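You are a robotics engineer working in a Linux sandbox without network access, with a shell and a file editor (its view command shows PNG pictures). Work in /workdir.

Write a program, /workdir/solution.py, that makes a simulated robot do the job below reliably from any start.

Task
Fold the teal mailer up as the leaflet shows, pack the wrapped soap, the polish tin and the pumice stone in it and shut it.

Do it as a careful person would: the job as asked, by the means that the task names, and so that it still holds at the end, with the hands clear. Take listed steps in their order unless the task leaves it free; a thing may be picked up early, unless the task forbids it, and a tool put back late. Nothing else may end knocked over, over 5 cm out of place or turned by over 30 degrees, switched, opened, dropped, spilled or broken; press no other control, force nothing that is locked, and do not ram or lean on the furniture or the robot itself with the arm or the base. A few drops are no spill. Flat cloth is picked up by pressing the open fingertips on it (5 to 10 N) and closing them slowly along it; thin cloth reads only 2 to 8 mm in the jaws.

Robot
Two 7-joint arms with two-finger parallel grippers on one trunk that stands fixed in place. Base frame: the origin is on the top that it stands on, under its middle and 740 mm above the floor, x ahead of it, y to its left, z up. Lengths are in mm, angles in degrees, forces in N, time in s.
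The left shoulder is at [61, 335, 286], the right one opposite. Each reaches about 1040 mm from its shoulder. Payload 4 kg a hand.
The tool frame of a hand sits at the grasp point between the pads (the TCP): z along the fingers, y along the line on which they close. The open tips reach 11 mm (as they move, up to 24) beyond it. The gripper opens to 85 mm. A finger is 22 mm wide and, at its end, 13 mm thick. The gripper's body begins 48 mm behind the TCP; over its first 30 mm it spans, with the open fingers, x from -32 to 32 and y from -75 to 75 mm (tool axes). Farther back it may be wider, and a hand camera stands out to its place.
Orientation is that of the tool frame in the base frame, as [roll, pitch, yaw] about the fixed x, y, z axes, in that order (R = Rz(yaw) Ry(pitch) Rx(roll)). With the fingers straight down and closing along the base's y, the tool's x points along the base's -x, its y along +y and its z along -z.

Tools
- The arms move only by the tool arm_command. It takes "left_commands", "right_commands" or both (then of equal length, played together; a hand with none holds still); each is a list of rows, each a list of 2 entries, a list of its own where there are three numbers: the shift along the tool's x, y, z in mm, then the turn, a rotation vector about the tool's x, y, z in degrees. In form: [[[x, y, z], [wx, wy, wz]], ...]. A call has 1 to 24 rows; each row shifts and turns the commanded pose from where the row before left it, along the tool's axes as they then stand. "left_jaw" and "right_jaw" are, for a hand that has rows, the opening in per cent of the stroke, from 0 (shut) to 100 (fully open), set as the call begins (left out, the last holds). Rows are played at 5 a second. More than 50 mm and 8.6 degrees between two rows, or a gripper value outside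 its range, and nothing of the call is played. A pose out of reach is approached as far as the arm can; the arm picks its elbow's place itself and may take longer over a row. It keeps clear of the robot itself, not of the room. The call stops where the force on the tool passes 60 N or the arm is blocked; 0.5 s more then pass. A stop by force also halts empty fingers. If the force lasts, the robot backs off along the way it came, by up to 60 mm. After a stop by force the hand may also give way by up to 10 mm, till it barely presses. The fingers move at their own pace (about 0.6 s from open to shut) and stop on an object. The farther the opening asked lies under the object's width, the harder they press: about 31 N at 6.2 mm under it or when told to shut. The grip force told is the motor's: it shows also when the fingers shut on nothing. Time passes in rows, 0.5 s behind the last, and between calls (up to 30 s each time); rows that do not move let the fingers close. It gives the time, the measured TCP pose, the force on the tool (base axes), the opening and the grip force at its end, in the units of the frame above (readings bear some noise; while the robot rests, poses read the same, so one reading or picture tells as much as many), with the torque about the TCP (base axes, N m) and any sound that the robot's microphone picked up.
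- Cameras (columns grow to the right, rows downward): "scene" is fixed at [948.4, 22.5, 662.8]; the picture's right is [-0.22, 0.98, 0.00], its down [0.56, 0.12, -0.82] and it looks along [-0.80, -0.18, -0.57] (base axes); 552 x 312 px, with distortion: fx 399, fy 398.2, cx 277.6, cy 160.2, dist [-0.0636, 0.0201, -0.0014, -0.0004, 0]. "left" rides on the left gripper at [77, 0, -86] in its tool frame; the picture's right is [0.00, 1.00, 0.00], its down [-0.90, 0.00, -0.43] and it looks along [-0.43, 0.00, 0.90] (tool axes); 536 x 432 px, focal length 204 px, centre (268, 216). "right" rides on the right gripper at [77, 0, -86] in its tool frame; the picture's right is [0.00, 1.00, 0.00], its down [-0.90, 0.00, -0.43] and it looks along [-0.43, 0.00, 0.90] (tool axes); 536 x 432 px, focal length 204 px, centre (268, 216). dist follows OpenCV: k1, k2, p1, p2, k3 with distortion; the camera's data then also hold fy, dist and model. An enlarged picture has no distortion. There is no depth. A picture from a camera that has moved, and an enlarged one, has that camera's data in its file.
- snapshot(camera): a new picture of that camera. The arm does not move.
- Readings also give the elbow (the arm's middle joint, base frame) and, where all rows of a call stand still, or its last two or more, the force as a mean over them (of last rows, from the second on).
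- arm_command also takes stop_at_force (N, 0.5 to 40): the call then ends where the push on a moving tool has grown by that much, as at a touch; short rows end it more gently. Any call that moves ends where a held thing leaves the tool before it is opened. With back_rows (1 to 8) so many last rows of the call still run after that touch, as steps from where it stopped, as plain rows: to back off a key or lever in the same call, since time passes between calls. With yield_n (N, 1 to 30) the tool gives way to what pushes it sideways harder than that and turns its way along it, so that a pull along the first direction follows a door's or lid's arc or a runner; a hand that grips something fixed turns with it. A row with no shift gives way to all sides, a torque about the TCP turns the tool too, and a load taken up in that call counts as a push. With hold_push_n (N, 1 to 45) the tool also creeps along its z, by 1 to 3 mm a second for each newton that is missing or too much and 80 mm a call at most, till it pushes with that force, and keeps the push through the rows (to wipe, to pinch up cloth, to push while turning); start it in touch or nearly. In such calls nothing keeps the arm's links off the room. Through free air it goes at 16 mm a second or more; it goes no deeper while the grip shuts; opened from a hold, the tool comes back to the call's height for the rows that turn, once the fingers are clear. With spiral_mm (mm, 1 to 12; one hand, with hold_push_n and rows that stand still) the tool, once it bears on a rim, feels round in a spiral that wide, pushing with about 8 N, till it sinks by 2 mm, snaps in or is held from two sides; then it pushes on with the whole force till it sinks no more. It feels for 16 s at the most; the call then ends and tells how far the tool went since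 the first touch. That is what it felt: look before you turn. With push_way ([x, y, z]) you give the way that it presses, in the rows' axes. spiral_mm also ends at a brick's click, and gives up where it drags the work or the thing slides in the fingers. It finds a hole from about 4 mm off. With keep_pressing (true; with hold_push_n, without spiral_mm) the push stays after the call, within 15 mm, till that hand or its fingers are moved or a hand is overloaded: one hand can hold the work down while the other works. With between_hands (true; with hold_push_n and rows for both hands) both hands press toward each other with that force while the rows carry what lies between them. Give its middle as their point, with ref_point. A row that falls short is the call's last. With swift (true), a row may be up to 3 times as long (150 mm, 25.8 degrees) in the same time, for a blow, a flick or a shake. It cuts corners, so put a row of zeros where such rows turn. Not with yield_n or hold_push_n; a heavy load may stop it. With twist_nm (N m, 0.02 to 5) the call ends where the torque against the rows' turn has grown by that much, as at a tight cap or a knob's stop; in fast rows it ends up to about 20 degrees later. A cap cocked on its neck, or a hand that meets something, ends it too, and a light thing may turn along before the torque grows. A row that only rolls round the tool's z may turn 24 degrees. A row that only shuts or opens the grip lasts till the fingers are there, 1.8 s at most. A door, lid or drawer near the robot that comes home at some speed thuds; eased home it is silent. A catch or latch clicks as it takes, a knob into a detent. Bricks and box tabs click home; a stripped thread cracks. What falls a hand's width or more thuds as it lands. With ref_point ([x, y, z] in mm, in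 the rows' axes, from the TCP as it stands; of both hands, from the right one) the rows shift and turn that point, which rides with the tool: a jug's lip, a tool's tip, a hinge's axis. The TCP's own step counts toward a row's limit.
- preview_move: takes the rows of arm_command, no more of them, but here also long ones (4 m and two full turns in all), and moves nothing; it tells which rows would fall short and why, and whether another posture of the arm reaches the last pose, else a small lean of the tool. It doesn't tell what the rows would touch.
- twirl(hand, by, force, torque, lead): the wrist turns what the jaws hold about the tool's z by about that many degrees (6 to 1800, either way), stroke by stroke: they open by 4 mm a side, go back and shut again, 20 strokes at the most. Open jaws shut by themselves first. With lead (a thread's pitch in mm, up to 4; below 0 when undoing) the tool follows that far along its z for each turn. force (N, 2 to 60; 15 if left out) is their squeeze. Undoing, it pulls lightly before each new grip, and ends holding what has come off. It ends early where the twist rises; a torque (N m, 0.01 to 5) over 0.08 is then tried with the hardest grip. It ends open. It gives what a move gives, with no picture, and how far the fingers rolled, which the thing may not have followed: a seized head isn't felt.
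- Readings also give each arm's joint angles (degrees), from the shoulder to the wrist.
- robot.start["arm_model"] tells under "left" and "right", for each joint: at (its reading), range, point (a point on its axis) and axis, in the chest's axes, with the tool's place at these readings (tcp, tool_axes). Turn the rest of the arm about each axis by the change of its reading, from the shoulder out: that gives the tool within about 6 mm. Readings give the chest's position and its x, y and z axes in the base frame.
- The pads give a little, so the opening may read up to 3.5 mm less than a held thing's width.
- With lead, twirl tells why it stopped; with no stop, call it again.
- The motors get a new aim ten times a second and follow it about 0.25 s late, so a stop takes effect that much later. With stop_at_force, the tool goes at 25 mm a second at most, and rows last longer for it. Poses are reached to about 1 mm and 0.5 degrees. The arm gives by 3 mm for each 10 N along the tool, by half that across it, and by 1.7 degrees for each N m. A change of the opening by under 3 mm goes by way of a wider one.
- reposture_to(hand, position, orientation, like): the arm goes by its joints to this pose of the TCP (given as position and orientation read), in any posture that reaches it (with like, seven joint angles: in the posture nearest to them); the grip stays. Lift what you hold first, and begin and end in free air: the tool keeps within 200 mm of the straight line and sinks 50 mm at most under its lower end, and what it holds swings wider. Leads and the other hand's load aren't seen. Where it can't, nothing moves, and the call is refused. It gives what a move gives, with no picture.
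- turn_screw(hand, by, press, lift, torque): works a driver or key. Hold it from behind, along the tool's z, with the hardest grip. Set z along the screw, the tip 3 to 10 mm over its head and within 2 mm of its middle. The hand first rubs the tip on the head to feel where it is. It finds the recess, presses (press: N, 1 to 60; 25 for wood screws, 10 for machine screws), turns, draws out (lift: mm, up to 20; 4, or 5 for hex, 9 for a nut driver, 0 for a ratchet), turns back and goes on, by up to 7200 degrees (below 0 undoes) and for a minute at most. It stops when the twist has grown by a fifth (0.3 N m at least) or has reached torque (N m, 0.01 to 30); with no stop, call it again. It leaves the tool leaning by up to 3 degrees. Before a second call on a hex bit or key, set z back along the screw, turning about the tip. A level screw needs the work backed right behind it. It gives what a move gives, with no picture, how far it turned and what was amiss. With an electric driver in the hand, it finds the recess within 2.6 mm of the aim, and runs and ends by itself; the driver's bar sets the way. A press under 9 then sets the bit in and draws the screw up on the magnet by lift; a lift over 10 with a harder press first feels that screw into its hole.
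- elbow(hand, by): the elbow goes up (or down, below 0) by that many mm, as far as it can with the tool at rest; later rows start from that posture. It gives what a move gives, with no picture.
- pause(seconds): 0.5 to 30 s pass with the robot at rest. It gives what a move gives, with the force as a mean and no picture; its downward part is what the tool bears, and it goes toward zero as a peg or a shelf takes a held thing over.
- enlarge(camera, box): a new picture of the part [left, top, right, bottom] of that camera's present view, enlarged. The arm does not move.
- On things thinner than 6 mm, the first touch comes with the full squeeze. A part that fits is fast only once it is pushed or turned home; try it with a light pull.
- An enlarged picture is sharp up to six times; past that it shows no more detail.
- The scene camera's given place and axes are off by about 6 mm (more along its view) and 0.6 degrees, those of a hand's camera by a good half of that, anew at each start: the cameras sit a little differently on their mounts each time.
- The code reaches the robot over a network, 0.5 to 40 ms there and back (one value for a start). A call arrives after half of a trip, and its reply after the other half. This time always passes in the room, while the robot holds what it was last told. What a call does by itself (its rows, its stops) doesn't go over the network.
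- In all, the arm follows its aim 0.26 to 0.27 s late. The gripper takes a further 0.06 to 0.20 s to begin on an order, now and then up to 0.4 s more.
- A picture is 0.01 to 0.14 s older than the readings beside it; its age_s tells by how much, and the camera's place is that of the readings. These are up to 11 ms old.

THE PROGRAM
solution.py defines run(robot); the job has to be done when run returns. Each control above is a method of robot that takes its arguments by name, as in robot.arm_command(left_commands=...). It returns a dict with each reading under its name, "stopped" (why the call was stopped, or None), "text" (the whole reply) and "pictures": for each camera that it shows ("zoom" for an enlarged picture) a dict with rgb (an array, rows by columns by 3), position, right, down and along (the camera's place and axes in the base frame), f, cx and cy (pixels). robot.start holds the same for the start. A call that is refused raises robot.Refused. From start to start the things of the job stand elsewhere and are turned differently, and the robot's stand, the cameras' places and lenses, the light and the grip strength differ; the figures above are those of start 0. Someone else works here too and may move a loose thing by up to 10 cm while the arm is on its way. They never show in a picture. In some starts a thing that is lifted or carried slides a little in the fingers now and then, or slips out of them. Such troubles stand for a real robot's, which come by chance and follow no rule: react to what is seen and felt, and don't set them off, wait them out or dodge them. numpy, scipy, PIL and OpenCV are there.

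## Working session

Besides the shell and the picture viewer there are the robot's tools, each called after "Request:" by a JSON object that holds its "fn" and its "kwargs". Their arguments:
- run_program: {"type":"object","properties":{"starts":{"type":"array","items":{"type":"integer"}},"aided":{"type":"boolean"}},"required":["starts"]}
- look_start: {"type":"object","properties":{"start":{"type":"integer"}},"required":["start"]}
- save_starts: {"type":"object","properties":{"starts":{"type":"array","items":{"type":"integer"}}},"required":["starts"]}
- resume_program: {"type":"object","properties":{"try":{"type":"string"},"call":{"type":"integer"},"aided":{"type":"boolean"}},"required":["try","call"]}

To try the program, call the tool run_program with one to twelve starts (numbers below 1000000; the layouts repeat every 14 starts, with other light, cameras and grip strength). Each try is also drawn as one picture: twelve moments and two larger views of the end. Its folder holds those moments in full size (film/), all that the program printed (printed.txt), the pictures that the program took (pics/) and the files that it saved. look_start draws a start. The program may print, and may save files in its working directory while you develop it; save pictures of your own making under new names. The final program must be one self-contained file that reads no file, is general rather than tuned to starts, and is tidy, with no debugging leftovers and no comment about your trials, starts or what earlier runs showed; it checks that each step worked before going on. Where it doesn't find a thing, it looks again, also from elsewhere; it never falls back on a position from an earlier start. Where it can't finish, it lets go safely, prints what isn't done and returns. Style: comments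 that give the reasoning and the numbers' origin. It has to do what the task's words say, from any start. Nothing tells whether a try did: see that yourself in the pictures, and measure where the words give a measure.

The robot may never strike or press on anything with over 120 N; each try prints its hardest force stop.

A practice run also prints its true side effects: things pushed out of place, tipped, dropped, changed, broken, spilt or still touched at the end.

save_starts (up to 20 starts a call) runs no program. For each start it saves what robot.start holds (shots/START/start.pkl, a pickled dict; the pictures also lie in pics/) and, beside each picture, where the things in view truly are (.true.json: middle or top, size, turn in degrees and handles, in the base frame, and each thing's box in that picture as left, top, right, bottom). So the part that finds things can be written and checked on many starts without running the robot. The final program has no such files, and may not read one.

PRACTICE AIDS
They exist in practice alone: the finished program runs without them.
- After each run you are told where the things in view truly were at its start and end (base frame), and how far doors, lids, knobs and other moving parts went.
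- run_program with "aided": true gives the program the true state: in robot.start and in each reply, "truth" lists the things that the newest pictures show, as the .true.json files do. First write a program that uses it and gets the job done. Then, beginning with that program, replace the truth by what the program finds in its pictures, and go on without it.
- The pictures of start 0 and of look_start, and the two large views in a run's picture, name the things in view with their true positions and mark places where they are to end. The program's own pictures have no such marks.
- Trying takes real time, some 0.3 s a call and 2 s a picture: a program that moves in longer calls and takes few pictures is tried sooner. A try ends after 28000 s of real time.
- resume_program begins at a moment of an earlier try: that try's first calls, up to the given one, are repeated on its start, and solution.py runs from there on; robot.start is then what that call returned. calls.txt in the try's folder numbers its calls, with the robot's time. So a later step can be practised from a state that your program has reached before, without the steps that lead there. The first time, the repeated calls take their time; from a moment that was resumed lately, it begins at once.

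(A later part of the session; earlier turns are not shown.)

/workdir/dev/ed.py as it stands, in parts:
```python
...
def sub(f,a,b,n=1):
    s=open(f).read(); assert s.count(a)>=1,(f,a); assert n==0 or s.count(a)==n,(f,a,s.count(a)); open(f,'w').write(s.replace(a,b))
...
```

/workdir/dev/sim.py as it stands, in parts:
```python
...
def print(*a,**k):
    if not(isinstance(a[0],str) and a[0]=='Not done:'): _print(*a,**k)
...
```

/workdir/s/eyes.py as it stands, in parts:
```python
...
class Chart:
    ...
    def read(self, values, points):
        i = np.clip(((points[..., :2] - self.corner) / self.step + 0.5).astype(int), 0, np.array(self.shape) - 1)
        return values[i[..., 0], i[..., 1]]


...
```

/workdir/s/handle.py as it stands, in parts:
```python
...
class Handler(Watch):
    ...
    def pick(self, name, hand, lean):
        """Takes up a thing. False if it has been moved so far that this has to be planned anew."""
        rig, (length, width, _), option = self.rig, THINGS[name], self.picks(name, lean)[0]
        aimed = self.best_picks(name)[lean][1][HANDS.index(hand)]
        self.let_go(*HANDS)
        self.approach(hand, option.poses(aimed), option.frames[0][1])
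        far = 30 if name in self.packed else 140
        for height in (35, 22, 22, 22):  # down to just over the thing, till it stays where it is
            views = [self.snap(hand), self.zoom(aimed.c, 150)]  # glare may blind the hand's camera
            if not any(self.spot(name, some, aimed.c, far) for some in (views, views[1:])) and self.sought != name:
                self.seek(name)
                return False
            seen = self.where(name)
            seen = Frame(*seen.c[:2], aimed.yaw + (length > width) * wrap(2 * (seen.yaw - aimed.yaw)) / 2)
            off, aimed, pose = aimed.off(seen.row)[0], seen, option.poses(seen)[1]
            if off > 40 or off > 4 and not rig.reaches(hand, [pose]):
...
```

```bash
cd /workdir && cat s/geo.py; awk 'length>130{print FILENAME": "FNR}' s/*.py; python3 -m pyflakes --version 2>&1 | head -1
```

```text
"""Folds the teal mailer, packs the soap, the polish tin and the pumice stone, and shuts it.

The mailer's frame has its origin under the middle of the floor panel, u along the floor's length and
v toward the lid. Lengths are in mm, angles in degrees, forces in N.

A crease springs back: it rests at about 0.6 of the angle that it was held at. So every flap is folded
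far beyond its place. One hand does that while the other holds the card. The hands are bulky and the
arms stand close to the work, so before each step a planner chooses where the mailer is to lie, which
hand works and how both are turned. The cameras then fit a model of the card to its teal outline.
"""
import contextlib
import functools
import itertools
from types import SimpleNamespace

import cv2
import numpy as np
from scipy import ndimage
from scipy.spatial import cKDTree
from scipy.spatial.transform import Rotation

U, V, Z = np.eye(3)
HANDS = ("left", "right")


class Failed(Exception):
    """A step did not work."""


class NoWay(Failed):
    """A plan can't be carried out, though nothing has gone wrong with the work."""


def sn(a):
    return np.sin(np.radians(a))


def cs(a):
    return np.cos(np.radians(a))


def size(v):
    return np.linalg.norm(v, axis=-1)


def unit(v):
    return np.asarray(v, float) / size(v)[..., None]


def bearing(v):
    return np.degrees(np.arctan2(v[1], v[0]))


def heading(deg):
    return np.array([cs(deg), sn(deg), 0])


def rot(axis, deg):
    x, y, z = unit(axis)
    k = np.array([[0, -z, y], [z, 0, -x], [-y, x, 0]])
    return np.eye(3) + sn(deg) * k + (1 - cs(deg)) * k @ k


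def wrap(deg):
    return (deg + 180) % 360 - 180


def ramp(values, zero, one):
    return np.clip((values - zero) / (one - zero), 0, 1)


def other(hand):
    return HANDS[hand == "left"]


def shifted(pose, by):
    return pose[0] + by, pose[1]


def lifted(points, z):
    points = np.asarray(points, float)
    return np.concatenate([points, np.full(points.shape[:-1] + (1,), z)], -1)


def thinned(points, step):
    return points[np.unique((points / step).round(), axis=0, return_index=True)[1]]


def table(*columns):
    """All combinations, one in each row."""
    return np.array(list(itertools.product(*columns)), float).reshape(-1, len(columns))


class Frame:
    """A place and a turn on the bench."""

    def __init__(self, x, y, yaw):
        self.c, self.yaw, self.R, self.row = np.array([x, y, 0.0]), yaw, rot(Z, yaw), np.array([[x, y, yaw]], float)

    def out(self, p):
        return np.asarray(p, float) @ self.R.T + self.c

    def inv(self, p):
        return (np.asarray(p, float) - self.c) @ self.R

    def pose(self, pose):
        return self.out(pose[0]), self.R @ pose[1]

    def local(self, pose):
        return self.inv(pose[0]), self.R.T @ pose[1]

    def toward(self, goal):
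        """Places on the straight way to another frame."""
        way = goal.row - self.row
        way[0, 2] = wrap(way[0, 2])
        return self.row + np.linspace(0, 1, 2 + int(self.off(goal.row)[0] / 20))[:, None] * way

    def off(self, places):
        """About how far a corner of the box is from where it would be at these places."""
        return size(places[:, :2] - self.c[:2]) + 2 * abs(wrap(places[:, 2] - self.yaw))


def spins(places):
    """Many frames at once are `places`: rows of x, y and yaw."""
    c, s = cs(places[:, 2]), sn(places[:, 2])
    return np.stack([c, -s, 0 * c, s, c, 0 * c, 0 * c, 0 * c, 0 * c + 1], 1).reshape(-1, 3, 3)


def spread(places, points):
    return points @ spins(places).transpose(0, 2, 1) + lifted(places[:, None, :2], 0)


# --------------------------------------------------------------- the mailer
def mirrored(half):
    return half + [(-u, v) for u, v in half[::-1]]


def flaps(s):
    """The panels at one end of the blank; s is 1 or -1. The end strip is outer wall, top and inner wall."""
    ear = [(100, 59.5), (151, 59.5), (151, 98.5), (126, 113), (100, 114)]
    return {(flap, s): (parent, (s * crease, 0), -s * V, [(s * u, v) for u, v in corners]) for flap, parent, crease, corners in (
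        ("front ear", "front", 100, [(u, -v) for u, v in ear]),
        ("back ear", "back", 100, ear),
        ("outer", "floor", 103.5, [(103.5, -57), (164, -57), (164, 57), (103.5, 57)]),
        ("top", ("outer", s), 164, [(164, -54), (170.5, -53), (170.5, 53), (164, 54)]),
        ("inner", ("top", s), 170.5, [(170.5, -53), (229, -50), (229, 50), (170.5, 53)]),
        ("wing", "lid", 92, [(92, 120), (108, 124), (126, 141), (143, 166), (143, 201), (92, 219)]),
    )}


# The blank, measured in pictures; the card is 3 mm thick. name: (parent, point on the crease, axis, outline)
# The floor's own angle tips it up about the back crease.
PANELS = {
    "floor": (None, (0, 56.5), -U, mirrored([(103.5, -56.5), (103.5, 56.5)])),
    "front": ("floor", (0, -56.5), -U, mirrored([(11, -116.5), (100, -116.5), (100, -56.5)])),
    "back": ("floor", (0, 56.5), U, mirrored([(100, 56.5), (100, 117.5)])),
    "lid": ("back", (0, 117.5), U, mirrored([(92, 117.5), (92, 226.5)])),
    "tuck": ("lid", (0, 226.5), U, mirrored([(87, 226.5), (87, 268), (83, 277), (75, 280.5)])),
    **flaps(1), **flaps(-1),
}


def along_outline(corners, step):
    corners = np.asarray(corners, float)
    return np.vstack([np.linspace(a, b, max(1, int(size(b - a) / step)), endpoint=False)
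                      for a, b in zip(corners, np.roll(corners, -1, 0))])


def depth_in(corners, points):
    polygon = np.asarray(corners, np.float32)
    return np.array([cv2.pointPolygonTest(polygon, (float(u), float(v)), True) for u, v in points])


def face_of(corners, step=14):
    spans = [np.arange(a + step / 2, b, step) for a, b in zip(np.min(corners, 0), np.max(corners, 0))]
    inside = table(*spans)
    return lifted(np.vstack([along_outline(corners, step / 2), inside[depth_in(corners, inside) > 0]]), 1.5)


def rim_of(corners):
    points = along_outline(corners, 6)
    ahead = np.roll(points, -1, 0) - points
    return np.stack([lifted(points + ahead / 2, 0), lifted(points + ahead / 2, 3), lifted(points + ahead, 0)], 1)


FACES = {name: face_of(panel[3]) for name, panel in PANELS.items()}
RIMS = {name: rim_of(panel[3]) for name, panel in PANELS.items()}
CORNERS = {name: np.vstack([lifted(panel[3], 0), lifted(panel[3], 3)]) for name, panel in PANELS.items()}


def placed(folds):
    """For each panel, the (R, t) that carries it from the flat blank to where the fold angles put it."""
    moves = {None: (np.eye(3), np.zeros(3))}
    for name, (parent, pivot, axis, _) in PANELS.items():
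        R, t = moves[parent]
        pivot = np.array([*pivot, 1.5])
        Q = R @ rot(axis, folds[name]) if folds.get(name) else R
        moves[name] = Q, R @ pivot + t - Q @ pivot
    return {name: moves[name] for name in PANELS}


def folded(points, folds):
    return [points[name] @ R.T + t for name, (R, t) in placed(folds).items()]


def card(folds):
    return np.vstack(folded(FACES, folds))


# -------------------------------------------------------------- the gripper
def tip_z(width):
    """How far the tips reach beyond the TCP: they swing on 57 mm links."""
    return np.sqrt(57.15 ** 2 - (width / 2 - 5.5) ** 2) - 32.9


def tool(camera, forward=0, side=0):
    """Fingers down, camera toward that azimuth; then the wrist leans to -v and to +u."""
    x = heading(camera)
    return rot(U, forward) @ rot(V, side) @ np.column_stack([x, np.cross(-Z, x), -Z])


def tips_at(point, R, width):
    """The pose that puts the middle between the fingertips on a point."""
    return np.asarray(point, float) - R[:, 2] * tip_z(width), R


def pad_at(point, R, width, toward):
    """The pose that puts the tip of one pad, the one on the side `toward`, on a point."""
    return tips_at(np.asarray(point, float) - R[:, 1] * np.sign(R[:, 1] @ toward) * width / 2, R, width)


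FINGERS = 8  # so many of the hull's boxes are the fingers


def hull(width):
    """The hand as boxes (x0, x1, y0, y1, z0, z1) in the tool frame, measured in pictures of it."""
    h, t = width / 2, tip_z(width)
    half = [(-11, 11, h, h + 6, t - 37, t), (-11, 11, h, h + 15, t - 44, t - 7),
            (-11, 11, h, h + 21, t - 44, t - 20), (-11, 11, h, h + 27, t - 44, t - 33),
            (-11, 11, h + 10, h + 31, t - 57, t - 44), (-15, 15, 0.6 * h + 2, h + 13, -48, t - 44),
            (-19, 19, 0, 0.6 * h + 20, -70, -48), (-16, 16, 57, 75, -92, -35), (-14, 14, 30, 60, -92, -78)]
    boxes = [b for x0, x1, y0, y1, z0, z1 in half for b in ((x0, x1, y0, y1, z0, z1), (x0, x1, -y1, -y0, z0, z1))]
    return np.array(boxes + [(-30, 30, -30, 30, -75, -48), (-38, 38, -38, 38, -150, -75), (-58, -38, -14, 14, -115, -75),
                             (38, 91, -13, 13, -108, -72), (38, 85, -43, 43, -165, -130), (-44, 44, -44, 44, -340, -150)], float)


# The edges of one finger, from the tip of its pad's face; it lies toward +y, and its back slopes by 22 degrees.
FINGER = np.array([(x, y, -z) for x in (-11, -4, 4, 11) for z in np.arange(0, 52, 3.5)
                   for y in (0, np.interp(z, (0, 7, 51), (6.5, 13, 31)))])
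SHUT = np.vstack([FINGER, FINGER * (1, -1, 1)])


def touching(name, folds, at, R, shape):
    """Where a shape that is turned by R just touches a panel's outer face, opposite the blank's point `at`."""
    Q, t = placed(folds)[name]
    local = shape @ R.T @ Q
    depth = depth_in(PANELS[name][3], local[:, :2] + at)
    return Q @ (*at, -local[depth >= min(-1, depth.max()), 2].max()) + t


def gap(pose, boxes, points):
    """Least distance from points to the boxes of a hand; below 0 inside."""
    p = (points - pose[0]) @ pose[1]
    p = p[(abs(p[:, :2]).max(1) < 125) & (p[:, 2] < 70)]
    d = np.maximum(boxes[:, None, 0::2] - p, p - boxes[:, None, 1::2])
    return (size(np.maximum(d, 0)) + np.minimum(d.max(2), 0)).min(initial=30)


def points_on(boxes, shares=(0, 1)):
    return boxes[:, None, 0::2] + table(shares, shares, shares) * (boxes[:, None, 1::2] - boxes[:, None, 0::2])


@functools.cache
def skin_at(width):
    return thinned(np.vstack([*points_on(hull(width)[:-6]), *points_on(hull(width)[-6:], (0, 0.5, 1))]), 5)


def skin(pose, width):
    """Points all over a hand."""
    return skin_at(round(width)) @ pose[1].T + pose[0]
python3.13: No module named pyflakes
```

```bash
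cd /workdir && python3 - <<'EOF'
exec(open('dev/ed.py').read())
sub(H,"# down to just over the thing, till it stays where it is","# down to just over the thing, aiming anew from each picture")
EOF
cp -r s backup/s_091 && ./mk s/geo.py s/rig.py s/eyes.py s/plan.py s/watch.py s/handle.py s/steps.py && python3 - <<'EOF'
import ast,builtins,re
src=open('/workdir/solution.py').read(); t=ast.parse(src)
defined={n.name for n in ast.walk(t) if isinstance(n,(ast.FunctionDef,ast.ClassDef))}|{n.id for n in ast.walk(t) if isinstance(n,ast.Name) and isinstance(n.ctx,ast.Store)}|{a.arg for a in ast.walk(t) if isinstance(a,ast.arg)}|{(a.asname or a.name) for n in ast.walk(t) if isinstance(n,(ast.Import,ast.ImportFrom)) for a in n.names}|{n.name for n in ast.walk(t) if isinstance(n,ast.ExceptHandler)}
print('undefined',{n.id for n in ast.walk(t) if isinstance(n,ast.Name)}-defined-set(dir(builtins)))
print('unused',[n for n in defined if n and len(re.findall(r'\b'+re.escape(n)+r'\b',src))==1])
print(len(src.splitlines()), re.findall(r'open\(|pickle|truth|print\(.*',src))
EOF
```

```text
built
undefined set()
unused ['run']
2278 ['print(name, xy):', 'print(name, window.xy @ rot(Z, yaw)[:2, :2]), -barred', 'print(name, frame.inv(lifted(BENCH.xy, 0))) if frame else 999)', 'print(name, frame.inv(lifted(BENCH.xy, 0))) < 24', 'print(name, frame.inv(foot))', 'print(f"Could not {step.name}: {failure}")', 'print("Not done:", ", ".join(step.name for later in stages[i:] for step in later if not step.done()))']
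```

Request:
{"fn": "run_program", "kwargs": {"starts": [100,101,102,103,104,105,106,107,108,109,110,111]}}

```text
start 100: the program ran to its end; ended at 1956 s after 1482 calls; force stops 0; side effects: none; picture: runs/091_start100/film.png
truly, at the start (base frame, mm): teal mailer middle [203.0, -388.0, 2.0], turned 98.0 degrees; wrapped soap middle [284.0, -67.0, 9.0], turned 178.0 degrees; teal mailer inside top [199.0, -388.0, 3.0], turned 98.0 degrees; polish tin middle [112.0, -52.0, 9.0], turned -25.0 degrees; pumice stone middle [38.0, -148.0, 9.0], turned -81.0 degrees; teal mailer left front ear middle [306.0, -499.0, 2.0], turned to -0.0 degrees (shut 90.0, open 0.0); ball finial middle [298.0, -738.0, 17.0], turned 90.0 degrees; tall peg middle [225.0, -738.0, 59.0], turned 90.0 degrees; teal mailer left inner wall middle [232.0, -587.0, 2.0], turned to 0.0 degrees (shut 90.0, open 0.0); teal mailer left wall top middle [227.0, -554.0, 2.0], turned to 0.0 degrees (shut 90.0, open 0.0); teal mailer left outer wall middle [222.0, -520.0, 2.0], turned to -0.0 degrees (shut 90.0, open 0.0); teal mailer front wall middle [289.0, -375.0, 2.0], turned to 0.0 degrees (shut 90.0, open 0.0); ball finial middle [298.0, -798.0, 17.0], turned 90.0 degrees; tall peg middle [225.0, -795.0, 59.0], turned 90.0 degrees; tall peg middle [160.0, -738.0, 59.0], turned 90.0 degrees; teal mailer right front ear middle [270.0, -252.0, 2.0], turned to -0.0 degrees (shut 90.0, open 0.0)
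truly, at the end (base frame, mm): teal mailer middle [221.0, -98.0, 2.0], turned 120.0 degrees; tall peg middle [160.0, -738.0, 59.0], turned 90.0 degrees; tall peg middle [160.0, -795.0, 59.0], turned 90.0 degrees; tall peg middle [225.0, -738.0, 59.0], turned 90.0 degrees; tall peg middle [225.0, -795.0, 59.0], turned 90.0 degrees; cutlery pot middle [62.0, -772.0, 48.0], turned 90.0 degrees; ball finial middle [298.0, -738.0, 17.0], turned 90.0 degrees; ball finial middle [298.0, -798.0, 17.0], turned 90.0 degrees; terminal cap middle [295.0, 95.0, 13.0], turned 90.0 degrees; terminal cap middle [295.0, 150.0, 13.0], turned 90.0 degrees; brass thumb nut middle [295.0, 215.0, 18.0], turned 90.0 degrees; drainer frame middle [225.0, -1000.0, 20.0], turned 90.0 degrees; teal mailer front wall middle [270.0, -69.0, 32.0], turned to 89.1 degrees (shut 90.0, open 0.0); teal mailer tuck flap middle [266.0, -72.0, 31.0], turned to 85.2 degrees (shut 90.0, open 0.0); cloth rail middle [70.0, -1000.0, 19.0], turned 90.0 degrees; clamp bar middle [232.0, 123.0, 14.0], turned 90.0 degrees
truly, parts that move: teal mailer left front ear turns from 90 (shut) to 0 (open) degrees: -0 at the start, -27.9 to 162.8 on the way, 89.5 at the end; teal mailer left inner wall turns from 90 (shut) to 0 (open) degrees: 0 at the start, -0.4 to 133.5 on the way, 104.8 at the end; teal mailer left wall top turns from 90 (shut) to 0 (open) degrees: 0 at the start, -0.8 to 80.6 on the way, 74.3 at the end; teal mailer left outer wall turns from 90 (shut) to 0 (open) degrees: -0 at the start, -0.1 to 90.5 on the way, 89.7 at the end; teal mailer front wall turns from 90 (shut) to 0 (open) degrees: 0 at the start, 0 to 146.9 on the way, 89.1 at the end; teal mailer right front ear turns from 90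 (shut) to 0 (open) degrees: -0 at the start, -27.9 to 165.3 on the way, 89.5 at the end; teal mailer right outer wall turns from 90 (shut) to 0 (open) degrees: -0 at the start, -1.5 to 90.5 on the way, 89.7 at the end; teal mailer right wall top turns from 90 (shut) to 0 (open) degrees: 0 at the start, -0.5 to 80.9 on the way, 77.4 at the end
Could not roll the first side wall: the mailer is not to be made out
Could not pack the wrapped soap: the mailer is not to be made out
Could not pack the wrapped soap: the mailer is not to be made out

start 101: the program ran to its end; ended at 1022 s after 816 calls; force stops 0; side effects: none; picture: runs/091_start101/film.png
truly, at the start (base frame, mm): teal mailer middle [266.0, -64.0, 2.0], turned 79.0 degrees; wrapped soap middle [292.0, 239.0, 9.0], turned -12.0 degrees; teal mailer inside top [263.0, -63.0, 3.0], turned 79.0 degrees; polish tin middle [206.0, 323.0, 9.0], turned -16.0 degrees; pumice stone middle [156.0, 201.0, 9.0], turned 19.0 degrees; teal mailer front wall middle [352.0, -81.0, 2.0], turned to -0.0 degrees (shut 90.0, open 0.0); teal mailer right front ear middle [375.0, 42.0, 2.0], turned to -0.0 degrees (shut 90.0, open 0.0); teal mailer right outer wall middle [292.0, 67.0, 2.0], turned to 0.0 degrees (shut 90.0, open 0.0); teal mailer right wall top middle [299.0, 101.0, 2.0], turned to 0.0 degrees (shut 90.0, open 0.0); teal mailer right inner wall middle [306.0, 133.0, 2.0], turned to 0.0 degrees (shut 90.0, open 0.0); teal mailer left front ear middle [326.0, -203.0, 2.0], turned to -0.0 degrees (shut 90.0, open 0.0); teal mailer right back ear middle [207.0, 75.0, 2.0], turned to 0.0 degrees (shut 90.0, open 0.0); teal mailer back wall middle [181.0, -47.0, 2.0], turned to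 -0.0 degrees (shut 90.0, open 0.0); terminal cap middle [295.0, 395.0, 13.0], turned 90.0 degrees; terminal cap middle [295.0, 450.0, 13.0], turned 90.0 degrees; teal mailer left outer wall middle [240.0, -196.0, 2.0], turned to -0.0 degrees (shut 90.0, open 0.0)
truly, at the end (base frame, mm): teal mailer middle [242.0, -56.0, 2.0], turned 60.0 degrees; wrapped soap middle [267.0, -6.0, 12.0], turned 148.0 degrees; teal mailer inside top [238.0, -54.0, 3.0], turned 60.0 degrees; polish tin middle [208.0, -94.0, 12.0], turned 49.0 degrees; pumice stone middle [232.0, -47.0, 12.0], turned -32.0 degrees; ball finial middle [298.0, -438.0, 17.0], turned 90.0 degrees; tall peg middle [225.0, -438.0, 59.0], turned 90.0 degrees; ball finial middle [298.0, -498.0, 17.0], turned 90.0 degrees; tall peg middle [225.0, -495.0, 59.0], turned 90.0 degrees; teal mailer right wall top middle [293.0, 31.0, 63.0], turned to 82.5 degrees (shut 90.0, open 0.0); terminal cap middle [295.0, 395.0, 13.0], turned 90.0 degrees; tall peg middle [160.0, -438.0, 59.0], turned 90.0 degrees; teal mailer right outer wall middle [294.0, 33.0, 32.0], turned to 89.6 degrees (shut 90.0, open 0.0); teal mailer right inner wall middle [291.0, 27.0, 33.0], turned to 96.7 degrees (shut 90.0, open 0.0); teal mailer right back ear middle [266.0, 46.0, 30.0], turned to 89.5 degrees (shut 90.0, open 0.0); teal mailer right lid wing middle [287.0, 22.0, 38.0], turned to 96.2 degrees (shut 90.0, open 0.0)
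truly, parts that move: teal mailer front wall turns from 90 (shut) to 0 (open) degrees: -0 at the start, -0 to 152.7 on the way, 89.1 at the end; teal mailer right front ear turns from 90 (shut) to 0 (open) degrees: -0 at the start, -50.8 to 165 on the way, 89.5 at the end; teal mailer right outer wall turns from 90 (shut) to 0 (open) degrees: 0 at the start, -0.2 to 90.5 on the way, 89.6 at the end; teal mailer right wall top turns from 90 (shut) to 0 (open) degrees: 0 at the start, -0.5 to 86.4 on the way, 82.5 at the end; teal mailer right inner wall turns from 90 (shut) to 0 (open) degrees: 0 at the start, 0 to 123.3 on the way, 96.7 at the end; teal mailer left front ear turns from 90 (shut) to 0 (open) degrees: -0 at the start, -50.8 to 160.3 on the way, 89.5 at the end; teal mailer right back ear turns from 90 (shut) to 0 (open) degrees: 0 at the start, -19.8 to 162.1 on the way, 89.5 at the end; teal mailer back wall turns from 90 (shut) to 0 (open) degrees: -0 at the start, -0 to 152 on the way, 91.3 at the end

start 102: the program ran to its end; ended at 988 s after 775 calls; force stops 0; side effects: none; picture: runs/091_start102/film.png
truly, at the start (base frame, mm): teal mailer middle [242.0, -51.0, 2.0], turned 87.0 degrees; wrapped soap middle [254.0, 326.0, 9.0], turned -8.0 degrees; teal mailer inside top [238.0, -51.0, 3.0], turned 87.0 degrees; polish tin middle [112.0, 192.0, 9.0], turned 178.0 degrees; pumice stone middle [16.0, 200.0, 9.0], turned -90.0 degrees; terminal cap middle [345.0, 500.0, 13.0], turned 90.0 degrees; terminal cap middle [345.0, 445.0, 13.0], turned 90.0 degrees; brass thumb nut middle [345.0, 565.0, 18.0], turned 90.0 degrees; heating element middle [205.0, 510.0, 68.0], turned 90.0 degrees; heating element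 middle [205.0, 445.0, 68.0], turned 90.0 degrees; clamp bar middle [282.0, 473.0, 14.0], turned 90.0 degrees; anode seal middle [280.0, 565.0, 16.0], turned 90.0 degrees; heater flange middle [285.0, 695.0, 94.0], turned 90.0 degrees; teal mailer right front ear middle [334.0, 69.0, 2.0], turned to -0.0 degrees (shut 90.0, open 0.0); rod thermostat middle [120.0, 475.0, 79.0], turned 90.0 degrees; teal mailer front wall middle [329.0, -56.0, 2.0], turned to 0.0 degrees (shut 90.0, open 0.0)
truly, at the end (base frame, mm): teal mailer middle [230.0, -21.0, 2.0], turned 60.0 degrees; wrapped soap middle [249.0, 31.0, 12.0], turned -30.0 degrees; teal mailer inside top [227.0, -19.0, 3.0], turned 60.0 degrees; pumice stone middle [225.0, -15.0, 12.0], turned 151.0 degrees; ball finial middle [348.0, -388.0, 17.0], turned 90.0 degrees; tall peg middle [275.0, -388.0, 59.0], turned 90.0 degrees; ball finial middle [348.0, -448.0, 17.0], turned 90.0 degrees; teal mailer right wall top middle [281.0, 65.0, 63.0], turned to 84.9 degrees (shut 90.0, open 0.0); tall peg middle [275.0, -445.0, 59.0], turned 90.0 degrees; teal mailer right outer wall middle [283.0, 68.0, 32.0], turned to 89.6 degrees (shut 90.0, open 0.0); teal mailer right inner wall middle [279.0, 62.0, 33.0], turned to 94.4 degrees (shut 90.0, open 0.0); teal mailer right lid wing middle [275.0, 57.0, 38.0], turned to 96.0 degrees (shut 90.0, open 0.0); teal mailer right back ear middle [254.0, 81.0, 30.0], turned to 89.5 degrees (shut 90.0, open 0.0); tall peg middle [210.0, -388.0, 59.0], turned 90.0 degrees; terminal cap middle [345.0, 445.0, 13.0], turned 90.0 degrees; tall peg middle [210.0, -445.0, 59.0], turned 90.0 degrees
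truly, parts that move: teal mailer right front ear turns from 90 (shut) to 0 (open) degrees: -0 at the start, -43.8 to 165.5 on the way, 89.6 at the end; teal mailer front wall turns from 90 (shut) to 0 (open) degrees: 0 at the start, 0 to 150.8 on the way, 88.3 at the end; teal mailer right outer wall turns from 90 (shut) to 0 (open) degrees: -0 at the start, -0 to 90.5 on the way, 89.6 at the end; teal mailer back wall turns from 90 (shut) to 0 (open) degrees: -0 at the start, -0 to 153.2 on the way, 91.3 at the end; teal mailer right wall top turns from 90 (shut) to 0 (open) degrees: 0 at the start, -0.5 to 88.1 on the way, 84.9 at the end; teal mailer left front ear turns from 90 (shut) to 0 (open) degrees: -0 at the start, -43.8 to 162 on the way, 89.5 at the end; teal mailer left outer wall turns from 90 (shut) to 0 (open) degrees: -0 at the start, -0 to 90.4 on the way, 89.6 at the end; teal mailer right back ear turns from 90 (shut) to 0 (open) degrees: 0 at the start, -47.6 to 162.2 on the way, 89.5 at the end

start 103: the program ran to its end; ended at 1052 s after 813 calls; force stops 0; side effects: none; picture: runs/091_start103/film.png
truly, at the start (base frame, mm): teal mailer middle [237.0, 22.0, 2.0], turned 84.0 degrees; wrapped soap middle [290.0, 308.0, 9.0], turned 90.0 degrees; teal mailer inside top [233.0, 23.0, 3.0], turned 84.0 degrees; polish tin middle [185.0, 332.0, 9.0], turned -50.0 degrees; pumice stone middle [4.0, 232.0, 9.0], turned -155.0 degrees; brass thumb nut middle [345.0, 565.0, 18.0], turned 90.0 degrees; heater flange middle [285.0, 695.0, 94.0], turned 90.0 degrees; teal mailer right front ear middle [334.0, 138.0, 2.0], turned to -0.0 degrees (shut 90.0, open 0.0); teal mailer front wall middle [323.0, 14.0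, 2.0], turned to 0.0 degrees (shut 90.0, open 0.0); terminal cap middle [345.0, 500.0, 13.0], turned 90.0 degrees; anode seal middle [280.0, 565.0, 16.0], turned 90.0 degrees; terminal cap middle [345.0, 445.0, 13.0], turned 90.0 degrees; heating element middle [205.0, 510.0, 68.0], turned 90.0 degrees; teal mailer right outer wall middle [250.0, 156.0, 2.0], turned to -0.0 degrees (shut 90.0, open 0.0); clamp bar middle [282.0, 473.0, 14.0], turned 90.0 degrees; teal mailer right wall top middle [253.0, 189.0, 2.0], turned to 0.0 degrees (shut 90.0, open 0.0)
truly, at the end (base frame, mm): teal mailer middle [260.0, -22.0, 2.0], turned 74.0 degrees; wrapped soap middle [268.0, 28.0, 12.0], turned -15.0 degrees; teal mailer inside top [257.0, -21.0, 3.0], turned 74.0 degrees; polish tin middle [237.0, -69.0, 12.0], turned -27.0 degrees; pumice stone middle [251.0, -17.0, 12.0], turned 166.0 degrees; terminal cap middle [345.0, 445.0, 13.0], turned 90.0 degrees; terminal cap middle [345.0, 500.0, 13.0], turned 90.0 degrees; heating element middle [205.0, 445.0, 68.0], turned 90.0 degrees; clamp bar middle [282.0, 473.0, 14.0], turned 90.0 degrees; ball finial middle [348.0, -388.0, 17.0], turned 90.0 degrees; heating element middle [205.0, 510.0, 68.0], turned 90.0 degrees; brass thumb nut middle [345.0, 565.0, 18.0], turned 90.0 degrees; ball finial middle [348.0, -448.0, 17.0], turned 90.0 degrees; teal mailer right wall top middle [287.0, 75.0, 63.0], turned to 80.8 degrees (shut 90.0, open 0.0); tall peg middle [275.0, -388.0, 59.0], turned 90.0 degrees; teal mailer right outer wall middle [288.0, 78.0, 32.0], turned to 89.6 degrees (shut 90.0, open 0.0)
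truly, parts that move: teal mailer right front ear turns from 90 (shut) to 0 (open) degrees: -0 at the start, -24.7 to 165.2 on the way, 89.6 at the end; teal mailer front wall turns from 90 (shut) to 0 (open) degrees: 0 at the start, 0 to 145.3 on the way, 89 at the end; teal mailer right outer wall turns from 90 (shut) to 0 (open) degrees: -0 at the start, -0.1 to 90.5 on the way, 89.6 at the end; teal mailer right wall top turns from 90 (shut) to 0 (open) degrees: 0 at the start, -0.4 to 84.5 on the way, 80.8 at the end; teal mailer left front ear turns from 90 (shut) to 0 (open) degrees: -0 at the start, -24.7 to 160.2 on the way, 89.5 at the end; teal mailer back wall turns from 90 (shut) to 0 (open) degrees: -0 at the start, -0 to 153 on the way, 91.3 at the end; teal mailer right back ear turns from 90 (shut) to 0 (open) degrees: 0 at the start, -21.5 to 163.3 on the way, 89.5 at the end; teal mailer right inner wall turns from 90 (shut) to 0 (open) degrees: 0 at the start, 0 to 132 on the way, 98.4 at the end

start 104: the program ran to its end; ended at 1211 s after 894 calls; force stops 0; side effects: none; picture: runs/091_start104/film.png
truly, at the start (base frame, mm): teal mailer middle [164.0, -127.0, 2.0], turned 28.0 degrees; wrapped soap middle [297.0, 61.0, 9.0], turned -5.0 degrees; teal mailer inside top [162.0, -123.0, 3.0], turned 28.0 degrees; polish tin middle [125.0, 204.0, 9.0], turned -70.0 degrees; pumice stone middle [248.0, 161.0, 9.0], turned -140.0 degrees; rod thermostat middle [350.0, 252.0, 79.0], turned 45.0 degrees; heating element middle [434.0, 216.0, 68.0], turned 45.0 degrees; heating element middle [388.0, 170.0, 68.0], turned 45.0 degrees; anode rod middle [413.0, 308.0, 60.0], turned 45.0 degrees; clamp bar middle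 [463.0, 136.0, 14.0], turned 45.0 degrees; anode seal middle [526.0, 202.0, 16.0], turned 45.0 degrees; terminal cap middle [526.0, 110.0, 13.0], turned 45.0 degrees; brass thumb nut middle [572.0, 156.0, 18.0], turned 45.0 degrees; heater flange middle [622.0, 291.0, 94.0], turned 45.0 degrees; terminal cap middle [487.0, 71.0, 13.0], turned 45.0 degrees; teal mailer right front ear middle [314.0, -145.0, 2.0], turned to -0.0 degrees (shut 90.0, open 0.0)
truly, at the end (base frame, mm): anode rod middle [413.0, 308.0, 60.0], turned 45.0 degrees; rod thermostat middle [350.0, 252.0, 79.0], turned 45.0 degrees; heating element middle [434.0, 216.0, 68.0], turned 45.0 degrees; heating element middle [388.0, 170.0, 68.0], turned 45.0 degrees; heater flange leaflet middle [357.0, 555.0, 133.0], turned 45.0 degrees; clamp bar middle [463.0, 136.0, 14.0], turned 45.0 degrees; teal mailer right wall top middle [338.0, -62.0, 63.0], turned to 78.9 degrees (shut 90.0, open 0.0); teal mailer right front ear middle [321.0, -90.0, 31.0], turned to 89.5 degrees (shut 90.0, open 0.0); teal mailer right outer wall middle [340.0, -64.0, 32.0], turned to 89.6 degrees (shut 90.0, open 0.0); terminal cap middle [487.0, 71.0, 13.0], turned 45.0 degrees; teal mailer right inner wall middle [334.0, -61.0, 34.0], turned to 100.3 degrees (shut 90.0, open 0.0); teal mailer right lid wing middle [329.0, -57.0, 38.0], turned to 96.0 degrees (shut 90.0, open 0.0); teal mailer back wall middle [279.0, 36.0, 32.0], turned to 91.3 degrees (shut 90.0, open 0.0); teal mailer front wall middle [222.0, -62.0, 32.0], turned to 88.4 degrees (shut 90.0, open 0.0); teal mailer tuck flap middle [224.0, -59.0, 31.0], turned to 88.5 degrees (shut 90.0, open 0.0); teal mailer lid middle [251.0, -12.0, 60.0],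 turned to 91.1 degrees (shut 90.0, open 0.0)
truly, parts that move: teal mailer right front ear turns from 90 (shut) to 0 (open) degrees: -0 at the start, -61.7 to 168.3 on the way, 89.5 at the end; teal mailer right outer wall turns from 90 (shut) to 0 (open) degrees: -0 at the start, -0 to 90.5 on the way, 89.6 at the end; teal mailer right wall top turns from 90 (shut) to 0 (open) degrees: 0 at the start, -0.2 to 81.2 on the way, 78.9 at the end; teal mailer right back ear turns from 90 (shut) to 0 (open) degrees: 0 at the start, -25.7 to 166 on the way, 89.5 at the end; teal mailer right inner wall turns from 90 (shut) to 0 (open) degrees: 0 at the start, -0.1 to 113.5 on the way, 100.3 at the end; teal mailer front wall turns from 90 (shut) to 0 (open) degrees: 0 at the start, 0 to 155.9 on the way, 88.4 at the end; teal mailer back wall turns from 90 (shut) to 0 (open) degrees: -0 at the start, -0 to 154.7 on the way, 91.3 at the end; teal mailer right lid wing turns from 90 (shut) to 0 (open) degrees: 0 at the start, 0 to 172 on the way, 96 at the end

start 105: the program ran to its end; ended at 1146 s after 857 calls; force stops 0; side effects: none; picture: runs/091_start105/film.png
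truly, at the start (base frame, mm): teal mailer middle [165.0, -195.0, 2.0], turned 46.0 degrees; wrapped soap middle [381.0, 53.0, 9.0], turned 139.0 degrees; teal mailer inside top [163.0, -192.0, 3.0], turned 46.0 degrees; polish tin middle [139.0, 210.0, 9.0], turned 126.0 degrees; pumice stone middle [242.0, 47.0, 9.0], turned -80.0 degrees; heating element middle [388.0, 170.0, 68.0], turned 45.0 degrees; heating element middle [434.0, 216.0, 68.0], turned 45.0 degrees; terminal cap middle [487.0, 71.0, 13.0], turned 45.0 degrees; clamp bar middle [463.0, 136.0, 14.0], turned 45.0 degrees; rod thermostat middle [350.0, 252.0, 79.0], turned 45.0 degrees; terminal cap middle [526.0, 110.0, 13.0], turned 45.0 degrees; brass thumb nut middle [572.0, 156.0, 18.0], turned 45.0 degrees; anode seal middle [526.0, 202.0, 16.0], turned 45.0 degrees; anode rod middle [413.0, 308.0, 60.0], turned 45.0 degrees; teal mailer right inner wall middle [306.0, -51.0, 2.0], turned to 0.0 degrees (shut 90.0, open 0.0); teal mailer right front ear middle [314.0, -165.0, 2.0], turned to -0.0 degrees (shut 90.0, open 0.0)
truly, at the end (base frame, mm): teal mailer middle [261.0, -56.0, 2.0], turned 120.0 degrees; wrapped soap middle [345.0, 107.0, 9.0], turned 141.0 degrees; teal mailer inside top [258.0, -58.0, 3.0], turned 120.0 degrees; polish tin middle [139.0, 210.0, 9.0], turned 126.0 degrees; pumice stone middle [71.0, 150.0, 9.0], turned 135.0 degrees; anode rod middle [413.0, 308.0, 60.0], turned 45.0 degrees; rod thermostat middle [350.0, 252.0, 79.0], turned 45.0 degrees; heating element middle [434.0, 216.0, 68.0], turned 45.0 degrees; heating element middle [388.0, 170.0, 68.0], turned 45.0 degrees; heater flange middle [622.0, 291.0, 94.0], turned 45.0 degrees; heater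 flange leaflet middle [357.0, 555.0, 133.0], turned 45.0 degrees; anode seal middle [526.0, 202.0, 16.0], turned 45.0 degrees; clamp bar middle [463.0, 136.0, 14.0], turned 45.0 degrees; teal mailer left lid wing middle [235.0, -203.0, 106.0], turned to 0.2 degrees (shut 90.0, open 0.0); brass thumb nut middle [572.0, 156.0, 18.0], turned 45.0 degrees; terminal cap middle [526.0, 110.0, 13.0], turned 45.0 degrees
truly, parts that move: teal mailer right inner wall turns from 90 (shut) to 0 (open) degrees: 0 at the start, -0.7 to 130.2 on the way, 100.4 at the end; teal mailer right front ear turns from 90 (shut) to 0 (open) degrees: -0 at the start, -12.9 to 165.5 on the way, 89.5 at the end; teal mailer right outer wall turns from 90 (shut) to 0 (open) degrees: 0 at the start, -0.1 to 90.5 on the way, 89.6 at the end; teal mailer right wall top turns from 90 (shut) to 0 (open) degrees: 0 at the start, -0.5 to 81.4 on the way, 78.8 at the end; teal mailer front wall turns from 90 (shut) to 0 (open) degrees: -0 at the start, -0.2 to 141.1 on the way, 89.4 at the end; teal mailer right back ear turns from 90 (shut) to 0 (open) degrees: 0 at the start, -19.3 to 168.5 on the way, 89.5 at the end; teal mailer back wall turns from 90 (shut) to 0 (open) degrees: -0 at the start, -0 to 151.6 on the way, 83.8 at the end; teal mailer right lid wing turns from 90 (shut) to 0 (open) degrees: 0 at the start, 0 to 0.9 on the way, 0.6 at the end
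Could not pack the wrapped soap: the wrapped soap can't be taken
Could not pack the wrapped soap: the wrapped soap can't be taken
Could not pack the wrapped soap: the wrapped soap can't be taken
Could not pack the wrapped soap: the wrapped soap can't be taken
Could not pack the wrapped soap: the wrapped soap can't be taken
Could not pack the wrapped soap: the wrapped soap can't be taken
Not done: pack the wrapped soap, push the wrapped soap aside, pack the polish tin, push the polish tin aside, pack the pumice stone, fold the first wing, fold the second wing, fold the tuck flap, shut the lid

start 106: the program ran to its end; ended at 1027 s after 813 calls; force stops 0; side effects: none; picture: runs/091_start106/film.png
truly, at the start (base frame, mm): teal mailer middle [213.0, -69.0, 2.0], turned 106.0 degrees; wrapped soap middle [300.0, 222.0, 9.0], turned -36.0 degrees; teal mailer inside top [209.0, -70.0, 3.0], turned 106.0 degrees; polish tin middle [181.0, 285.0, 9.0], turned 132.0 degrees; pumice stone middle [47.0, 163.0, 9.0], turned -20.0 degrees; teal mailer front wall middle [296.0, -44.0, 2.0], turned to 0.0 degrees (shut 90.0, open 0.0); teal mailer right front ear middle [260.0, 75.0, 2.0], turned to -0.0 degrees (shut 90.0, open 0.0); brass thumb nut middle [295.0, 515.0, 18.0], turned 90.0 degrees; terminal cap middle [295.0, 450.0, 13.0], turned 90.0 degrees; teal mailer left front ear middle [330.0, -164.0, 2.0], turned to -0.0 degrees (shut 90.0, open 0.0); terminal cap middle [295.0, 395.0, 13.0], turned 90.0 degrees; teal mailer right outer wall middle [175.0, 60.0, 2.0], turned to -0.0 degrees (shut 90.0, open 0.0); teal mailer right wall top middle [166.0, 93.0, 2.0], turned to 0.0 degrees (shut 90.0, open 0.0); teal mailer right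 inner wall middle [157.0, 125.0, 2.0], turned to 0.0 degrees (shut 90.0, open 0.0); teal mailer left outer wall middle [251.0, -197.0, 2.0], turned to -0.0 degrees (shut 90.0, open 0.0); clamp bar middle [232.0, 423.0, 14.0], turned 90.0 degrees
truly, at the end (base frame, mm): teal mailer middle [279.0, -24.0, 2.0], turned 90.0 degrees; ball finial middle [298.0, -438.0, 17.0], turned 90.0 degrees; tall peg middle [225.0, -438.0, 59.0], turned 90.0 degrees; brass thumb nut middle [295.0, 515.0, 18.0], turned 90.0 degrees; ball finial middle [298.0, -498.0, 17.0], turned 90.0 degrees; tall peg middle [225.0, -495.0, 59.0], turned 90.0 degrees; heater flange middle [235.0, 645.0, 94.0], turned 90.0 degrees; terminal cap middle [295.0, 450.0, 13.0], turned 90.0 degrees; anode seal middle [230.0, 515.0, 16.0], turned 90.0 degrees; terminal cap middle [295.0, 395.0, 13.0], turned 90.0 degrees; tall peg middle [160.0, -438.0, 59.0], turned 90.0 degrees; tall peg middle [160.0, -495.0, 59.0], turned 90.0 degrees; clamp bar middle [232.0, 423.0, 14.0], turned 90.0 degrees; heating element middle [155.0, 460.0, 68.0], turned 90.0 degrees; heating element middle [155.0, 395.0, 68.0], turned 90.0 degrees; teal mailer left wall top middle [279.0, -124.0, 63.0], turned to 81.1 degrees (shut 90.0, open 0.0)
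truly, parts that move: teal mailer front wall turns from 90 (shut) to 0 (open) degrees: 0 at the start, 0 to 148 on the way, 90.4 at the end; teal mailer right front ear turns from 90 (shut) to 0 (open) degrees: -0 at the start, -32 to 165.3 on the way, 89.5 at the end; teal mailer left front ear turns from 90 (shut) to 0 (open) degrees: -0 at the start, -32 to 164.7 on the way, 89.5 at the end; teal mailer right outer wall turns from 90 (shut) to 0 (open) degrees: -0 at the start, -0.1 to 90.5 on the way, 89.6 at the end; teal mailer right wall top turns from 90 (shut) to 0 (open) degrees: 0 at the start, 0 to 81.3 on the way, 78.5 at the end; teal mailer right inner wall turns from 90 (shut) to 0 (open) degrees: 0 at the start, 0 to 114.3 on the way, 100.7 at the end; teal mailer left outer wall turns from 90 (shut) to 0 (open) degrees: -0 at the start, -0.1 to 90.4 on the way, 89.6 at the end; teal mailer left inner wall turns from 90 (shut) to 0 (open) degrees: 0 at the start, 0 to 110.2 on the way, 98.2 at the end
Could not shut the lid: it did not hold

start 107: the program ran to its end; ended at 1133 s after 921 calls; force stops 0; side effects: none; picture: runs/091_start107/film.png
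truly, at the start (base frame, mm): teal mailer middle [246.0, -46.0, 2.0], turned 99.0 degrees; wrapped soap middle [321.0, 261.0, 9.0], turned 71.0 degrees; teal mailer inside top [242.0, -46.0, 3.0], turned 99.0 degrees; polish tin middle [195.0, 278.0, 9.0], turned -160.0 degrees; pumice stone middle [77.0, 170.0, 9.0], turned 172.0 degrees; teal mailer front wall middle [332.0, -32.0, 2.0], turned to 0.0 degrees (shut 90.0, open 0.0); terminal cap middle [295.0, 395.0, 13.0], turned 90.0 degrees; teal mailer right front ear middle [311.0, 91.0, 2.0], turned to -0.0 degrees (shut 90.0, open 0.0); terminal cap middle [295.0, 450.0, 13.0], turned 90.0 degrees; brass thumb nut middle [295.0, 515.0, 18.0], turned 90.0 degrees; teal mailer right outer wall middle [225.0, 87.0, 2.0], turned to -0.0 degrees (shut 90.0, open 0.0); clamp bar middle [232.0, 423.0, 14.0], turned 90.0 degrees; heating element middle [155.0, 395.0, 68.0], turned 90.0 degrees; teal mailer left front ear middle [350.0, -155.0, 2.0], turned to -0.0 degrees (shut 90.0, open 0.0); teal mailer right wall top middle [219.0, 120.0, 2.0], turned to 0.0 degrees (shut 90.0, open 0.0); heating element middle [155.0, 460.0, 68.0], turned 90.0 degrees
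truly, at the end (base frame, mm): teal mailer middle [282.0, -25.0, 2.0], turned 89.0 degrees; ball finial middle [298.0, -438.0, 17.0], turned 90.0 degrees; tall peg middle [225.0, -438.0, 59.0], turned 90.0 degrees; brass thumb nut middle [295.0, 515.0, 18.0], turned 90.0 degrees; ball finial middle [298.0, -498.0, 17.0], turned 90.0 degrees; tall peg middle [225.0, -495.0, 59.0], turned 90.0 degrees; heater flange middle [235.0, 645.0, 94.0], turned 90.0 degrees; terminal cap middle [295.0, 450.0, 13.0], turned 90.0 degrees; anode seal middle [230.0, 515.0, 16.0], turned 90.0 degrees; terminal cap middle [295.0, 395.0, 13.0], turned 90.0 degrees; tall peg middle [160.0, -438.0, 59.0], turned 90.0 degrees; tall peg middle [160.0, -495.0, 59.0], turned 90.0 degrees; clamp bar middle [232.0, 423.0, 14.0], turned 90.0 degrees; heating element middle [155.0, 460.0, 68.0], turned 90.0 degrees; heating element middle [155.0, 395.0, 68.0], turned 90.0 degrees; teal mailer left wall top middle [281.0, -125.0, 63.0], turned to 85.0 degrees (shut 90.0, open 0.0)
truly, parts that move: teal mailer front wall turns from 90 (shut) to 0 (open) degrees: 0 at the start, 0 to 151.4 on the way, 90.2 at the end; teal mailer right front ear turns from 90 (shut) to 0 (open) degrees: -0 at the start, -45.8 to 166.1 on the way, 89.5 at the end; teal mailer right outer wall turns from 90 (shut) to 0 (open) degrees: -0 at the start, -0.1 to 90.5 on the way, 89.5 at the end; teal mailer left front ear turns from 90 (shut) to 0 (open) degrees: -0 at the start, -45.8 to 165.7 on the way, 89.8 at the end; teal mailer right wall top turns from 90 (shut) to 0 (open) degrees: 0 at the start, -1.3 to 94.2 on the way, 86.5 at the end; teal mailer left inner wall turns from 90 (shut) to 0 (open) degrees: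 0 at the start, 0 to 109.3 on the way, 94.3 at the end; teal mailer left wall top turns from 90 (shut) to 0 (open) degrees: 0 at the start, 0 to 92.1 on the way, 85 at the end; teal mailer left outer wall turns from 90 (shut) to 0 (open) degrees: -0 at the start, -0 to 90.5 on the way, 89.6 at the end
Could not push the wrapped soap aside: the mailer is not to be made out
Could not push the wrapped soap aside: it did not hold
Could not shut the lid: it did not hold

start 108: the program ran to its end; ended at 1233 s after 1016 calls; force stops 0; side effects: none; picture: runs/091_start108/film.png
truly, at the start (base frame, mm): teal mailer middle [224.0, -34.0, 2.0], turned 100.0 degrees; wrapped soap middle [282.0, 247.0, 9.0], turned 126.0 degrees; teal mailer inside top [220.0, -35.0, 3.0], turned 100.0 degrees; polish tin middle [162.0, 271.0, 9.0], turned 180.0 degrees; pumice stone middle [54.0, 202.0, 9.0], turned 158.0 degrees; brass thumb nut middle [295.0, 515.0, 18.0], turned 90.0 degrees; terminal cap middle [295.0, 450.0, 13.0], turned 90.0 degrees; heater flange middle [235.0, 645.0, 94.0], turned 90.0 degrees; teal mailer front wall middle [309.0, -18.0, 2.0], turned to 0.0 degrees (shut 90.0, open 0.0); terminal cap middle [295.0, 395.0, 13.0], turned 90.0 degrees; anode seal middle [230.0, 515.0, 16.0], turned 90.0 degrees; teal mailer right front ear middle [285.0, 105.0, 2.0], turned to -0.0 degrees (shut 90.0, open 0.0); clamp bar middle [232.0, 423.0, 14.0], turned 90.0 degrees; teal mailer left front ear middle [331.0, -141.0, 2.0], turned to -0.0 degrees (shut 90.0, open 0.0); heating element middle [155.0, 460.0, 68.0], turned 90.0 degrees; teal mailer right outer wall middle [200.0, 98.0, 2.0], turned to -0.0 degrees (shut 90.0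, open 0.0)
truly, at the end (base frame, mm): ball finial middle [298.0, -438.0, 17.0], turned 90.0 degrees; tall peg middle [225.0, -438.0, 59.0], turned 90.0 degrees; ball finial middle [298.0, -498.0, 17.0], turned 90.0 degrees; tall peg middle [225.0, -495.0, 59.0], turned 90.0 degrees; terminal cap middle [295.0, 395.0, 13.0], turned 90.0 degrees; terminal cap middle [295.0, 450.0, 13.0], turned 90.0 degrees; tall peg middle [160.0, -438.0, 59.0], turned 90.0 degrees; clamp bar middle [232.0, 423.0, 14.0], turned 90.0 degrees; brass thumb nut middle [295.0, 515.0, 18.0], turned 90.0 degrees; tall peg middle [160.0, -495.0, 59.0], turned 90.0 degrees; heating element middle [155.0, 395.0, 68.0], turned 90.0 degrees; teal mailer right wall top middle [223.0, 120.0, 63.0], turned to 77.0 degrees (shut 90.0, open 0.0); heating element middle [155.0, 460.0, 68.0], turned 90.0 degrees; anode seal middle [230.0, 515.0, 16.0], turned 90.0 degrees; teal mailer right outer wall middle [222.0, 123.0, 32.0], turned to 89.7 degrees (shut 90.0, open 0.0); teal mailer right inner wall middle [224.0, 116.0, 34.0], turned to 102.2 degrees (shut 90.0, open 0.0)
truly, parts that move: teal mailer front wall turns from 90 (shut) to 0 (open) degrees: 0 at the start, 0 to 147.2 on the way, 89.6 at the end; teal mailer right front ear turns from 90 (shut) to 0 (open) degrees: -0 at the start, -28.4 to 163 on the way, 89.5 at the end; teal mailer left front ear turns from 90 (shut) to 0 (open) degrees: -0 at the start, -28.4 to 163.1 on the way, 89.7 at the end; teal mailer right outer wall turns from 90 (shut) to 0 (open) degrees: -0 at the start, -0.3 to 90.4 on the way, 89.7 at the end; teal mailer left inner wall turns from 90 (shut) to 0 (open) degrees: 0 at the start, 0 to 134.3 on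 the way, 101.9 at the end; teal mailer back wall turns from 90 (shut) to 0 (open) degrees: -0 at the start, -0 to 153.6 on the way, 90.3 at the end; teal mailer left outer wall turns from 90 (shut) to 0 (open) degrees: -0 at the start, -0.1 to 90.5 on the way, 89.7 at the end; teal mailer left wall top turns from 90 (shut) to 0 (open) degrees: 0 at the start, -0.4 to 80.4 on the way, 77.2 at the end
Could not pack the polish tin: the polish tin can't be taken

start 109: the program ran to its end; ended at 1152 s after 926 calls; force stops 0; side effects: none; picture: runs/091_start109/film.png
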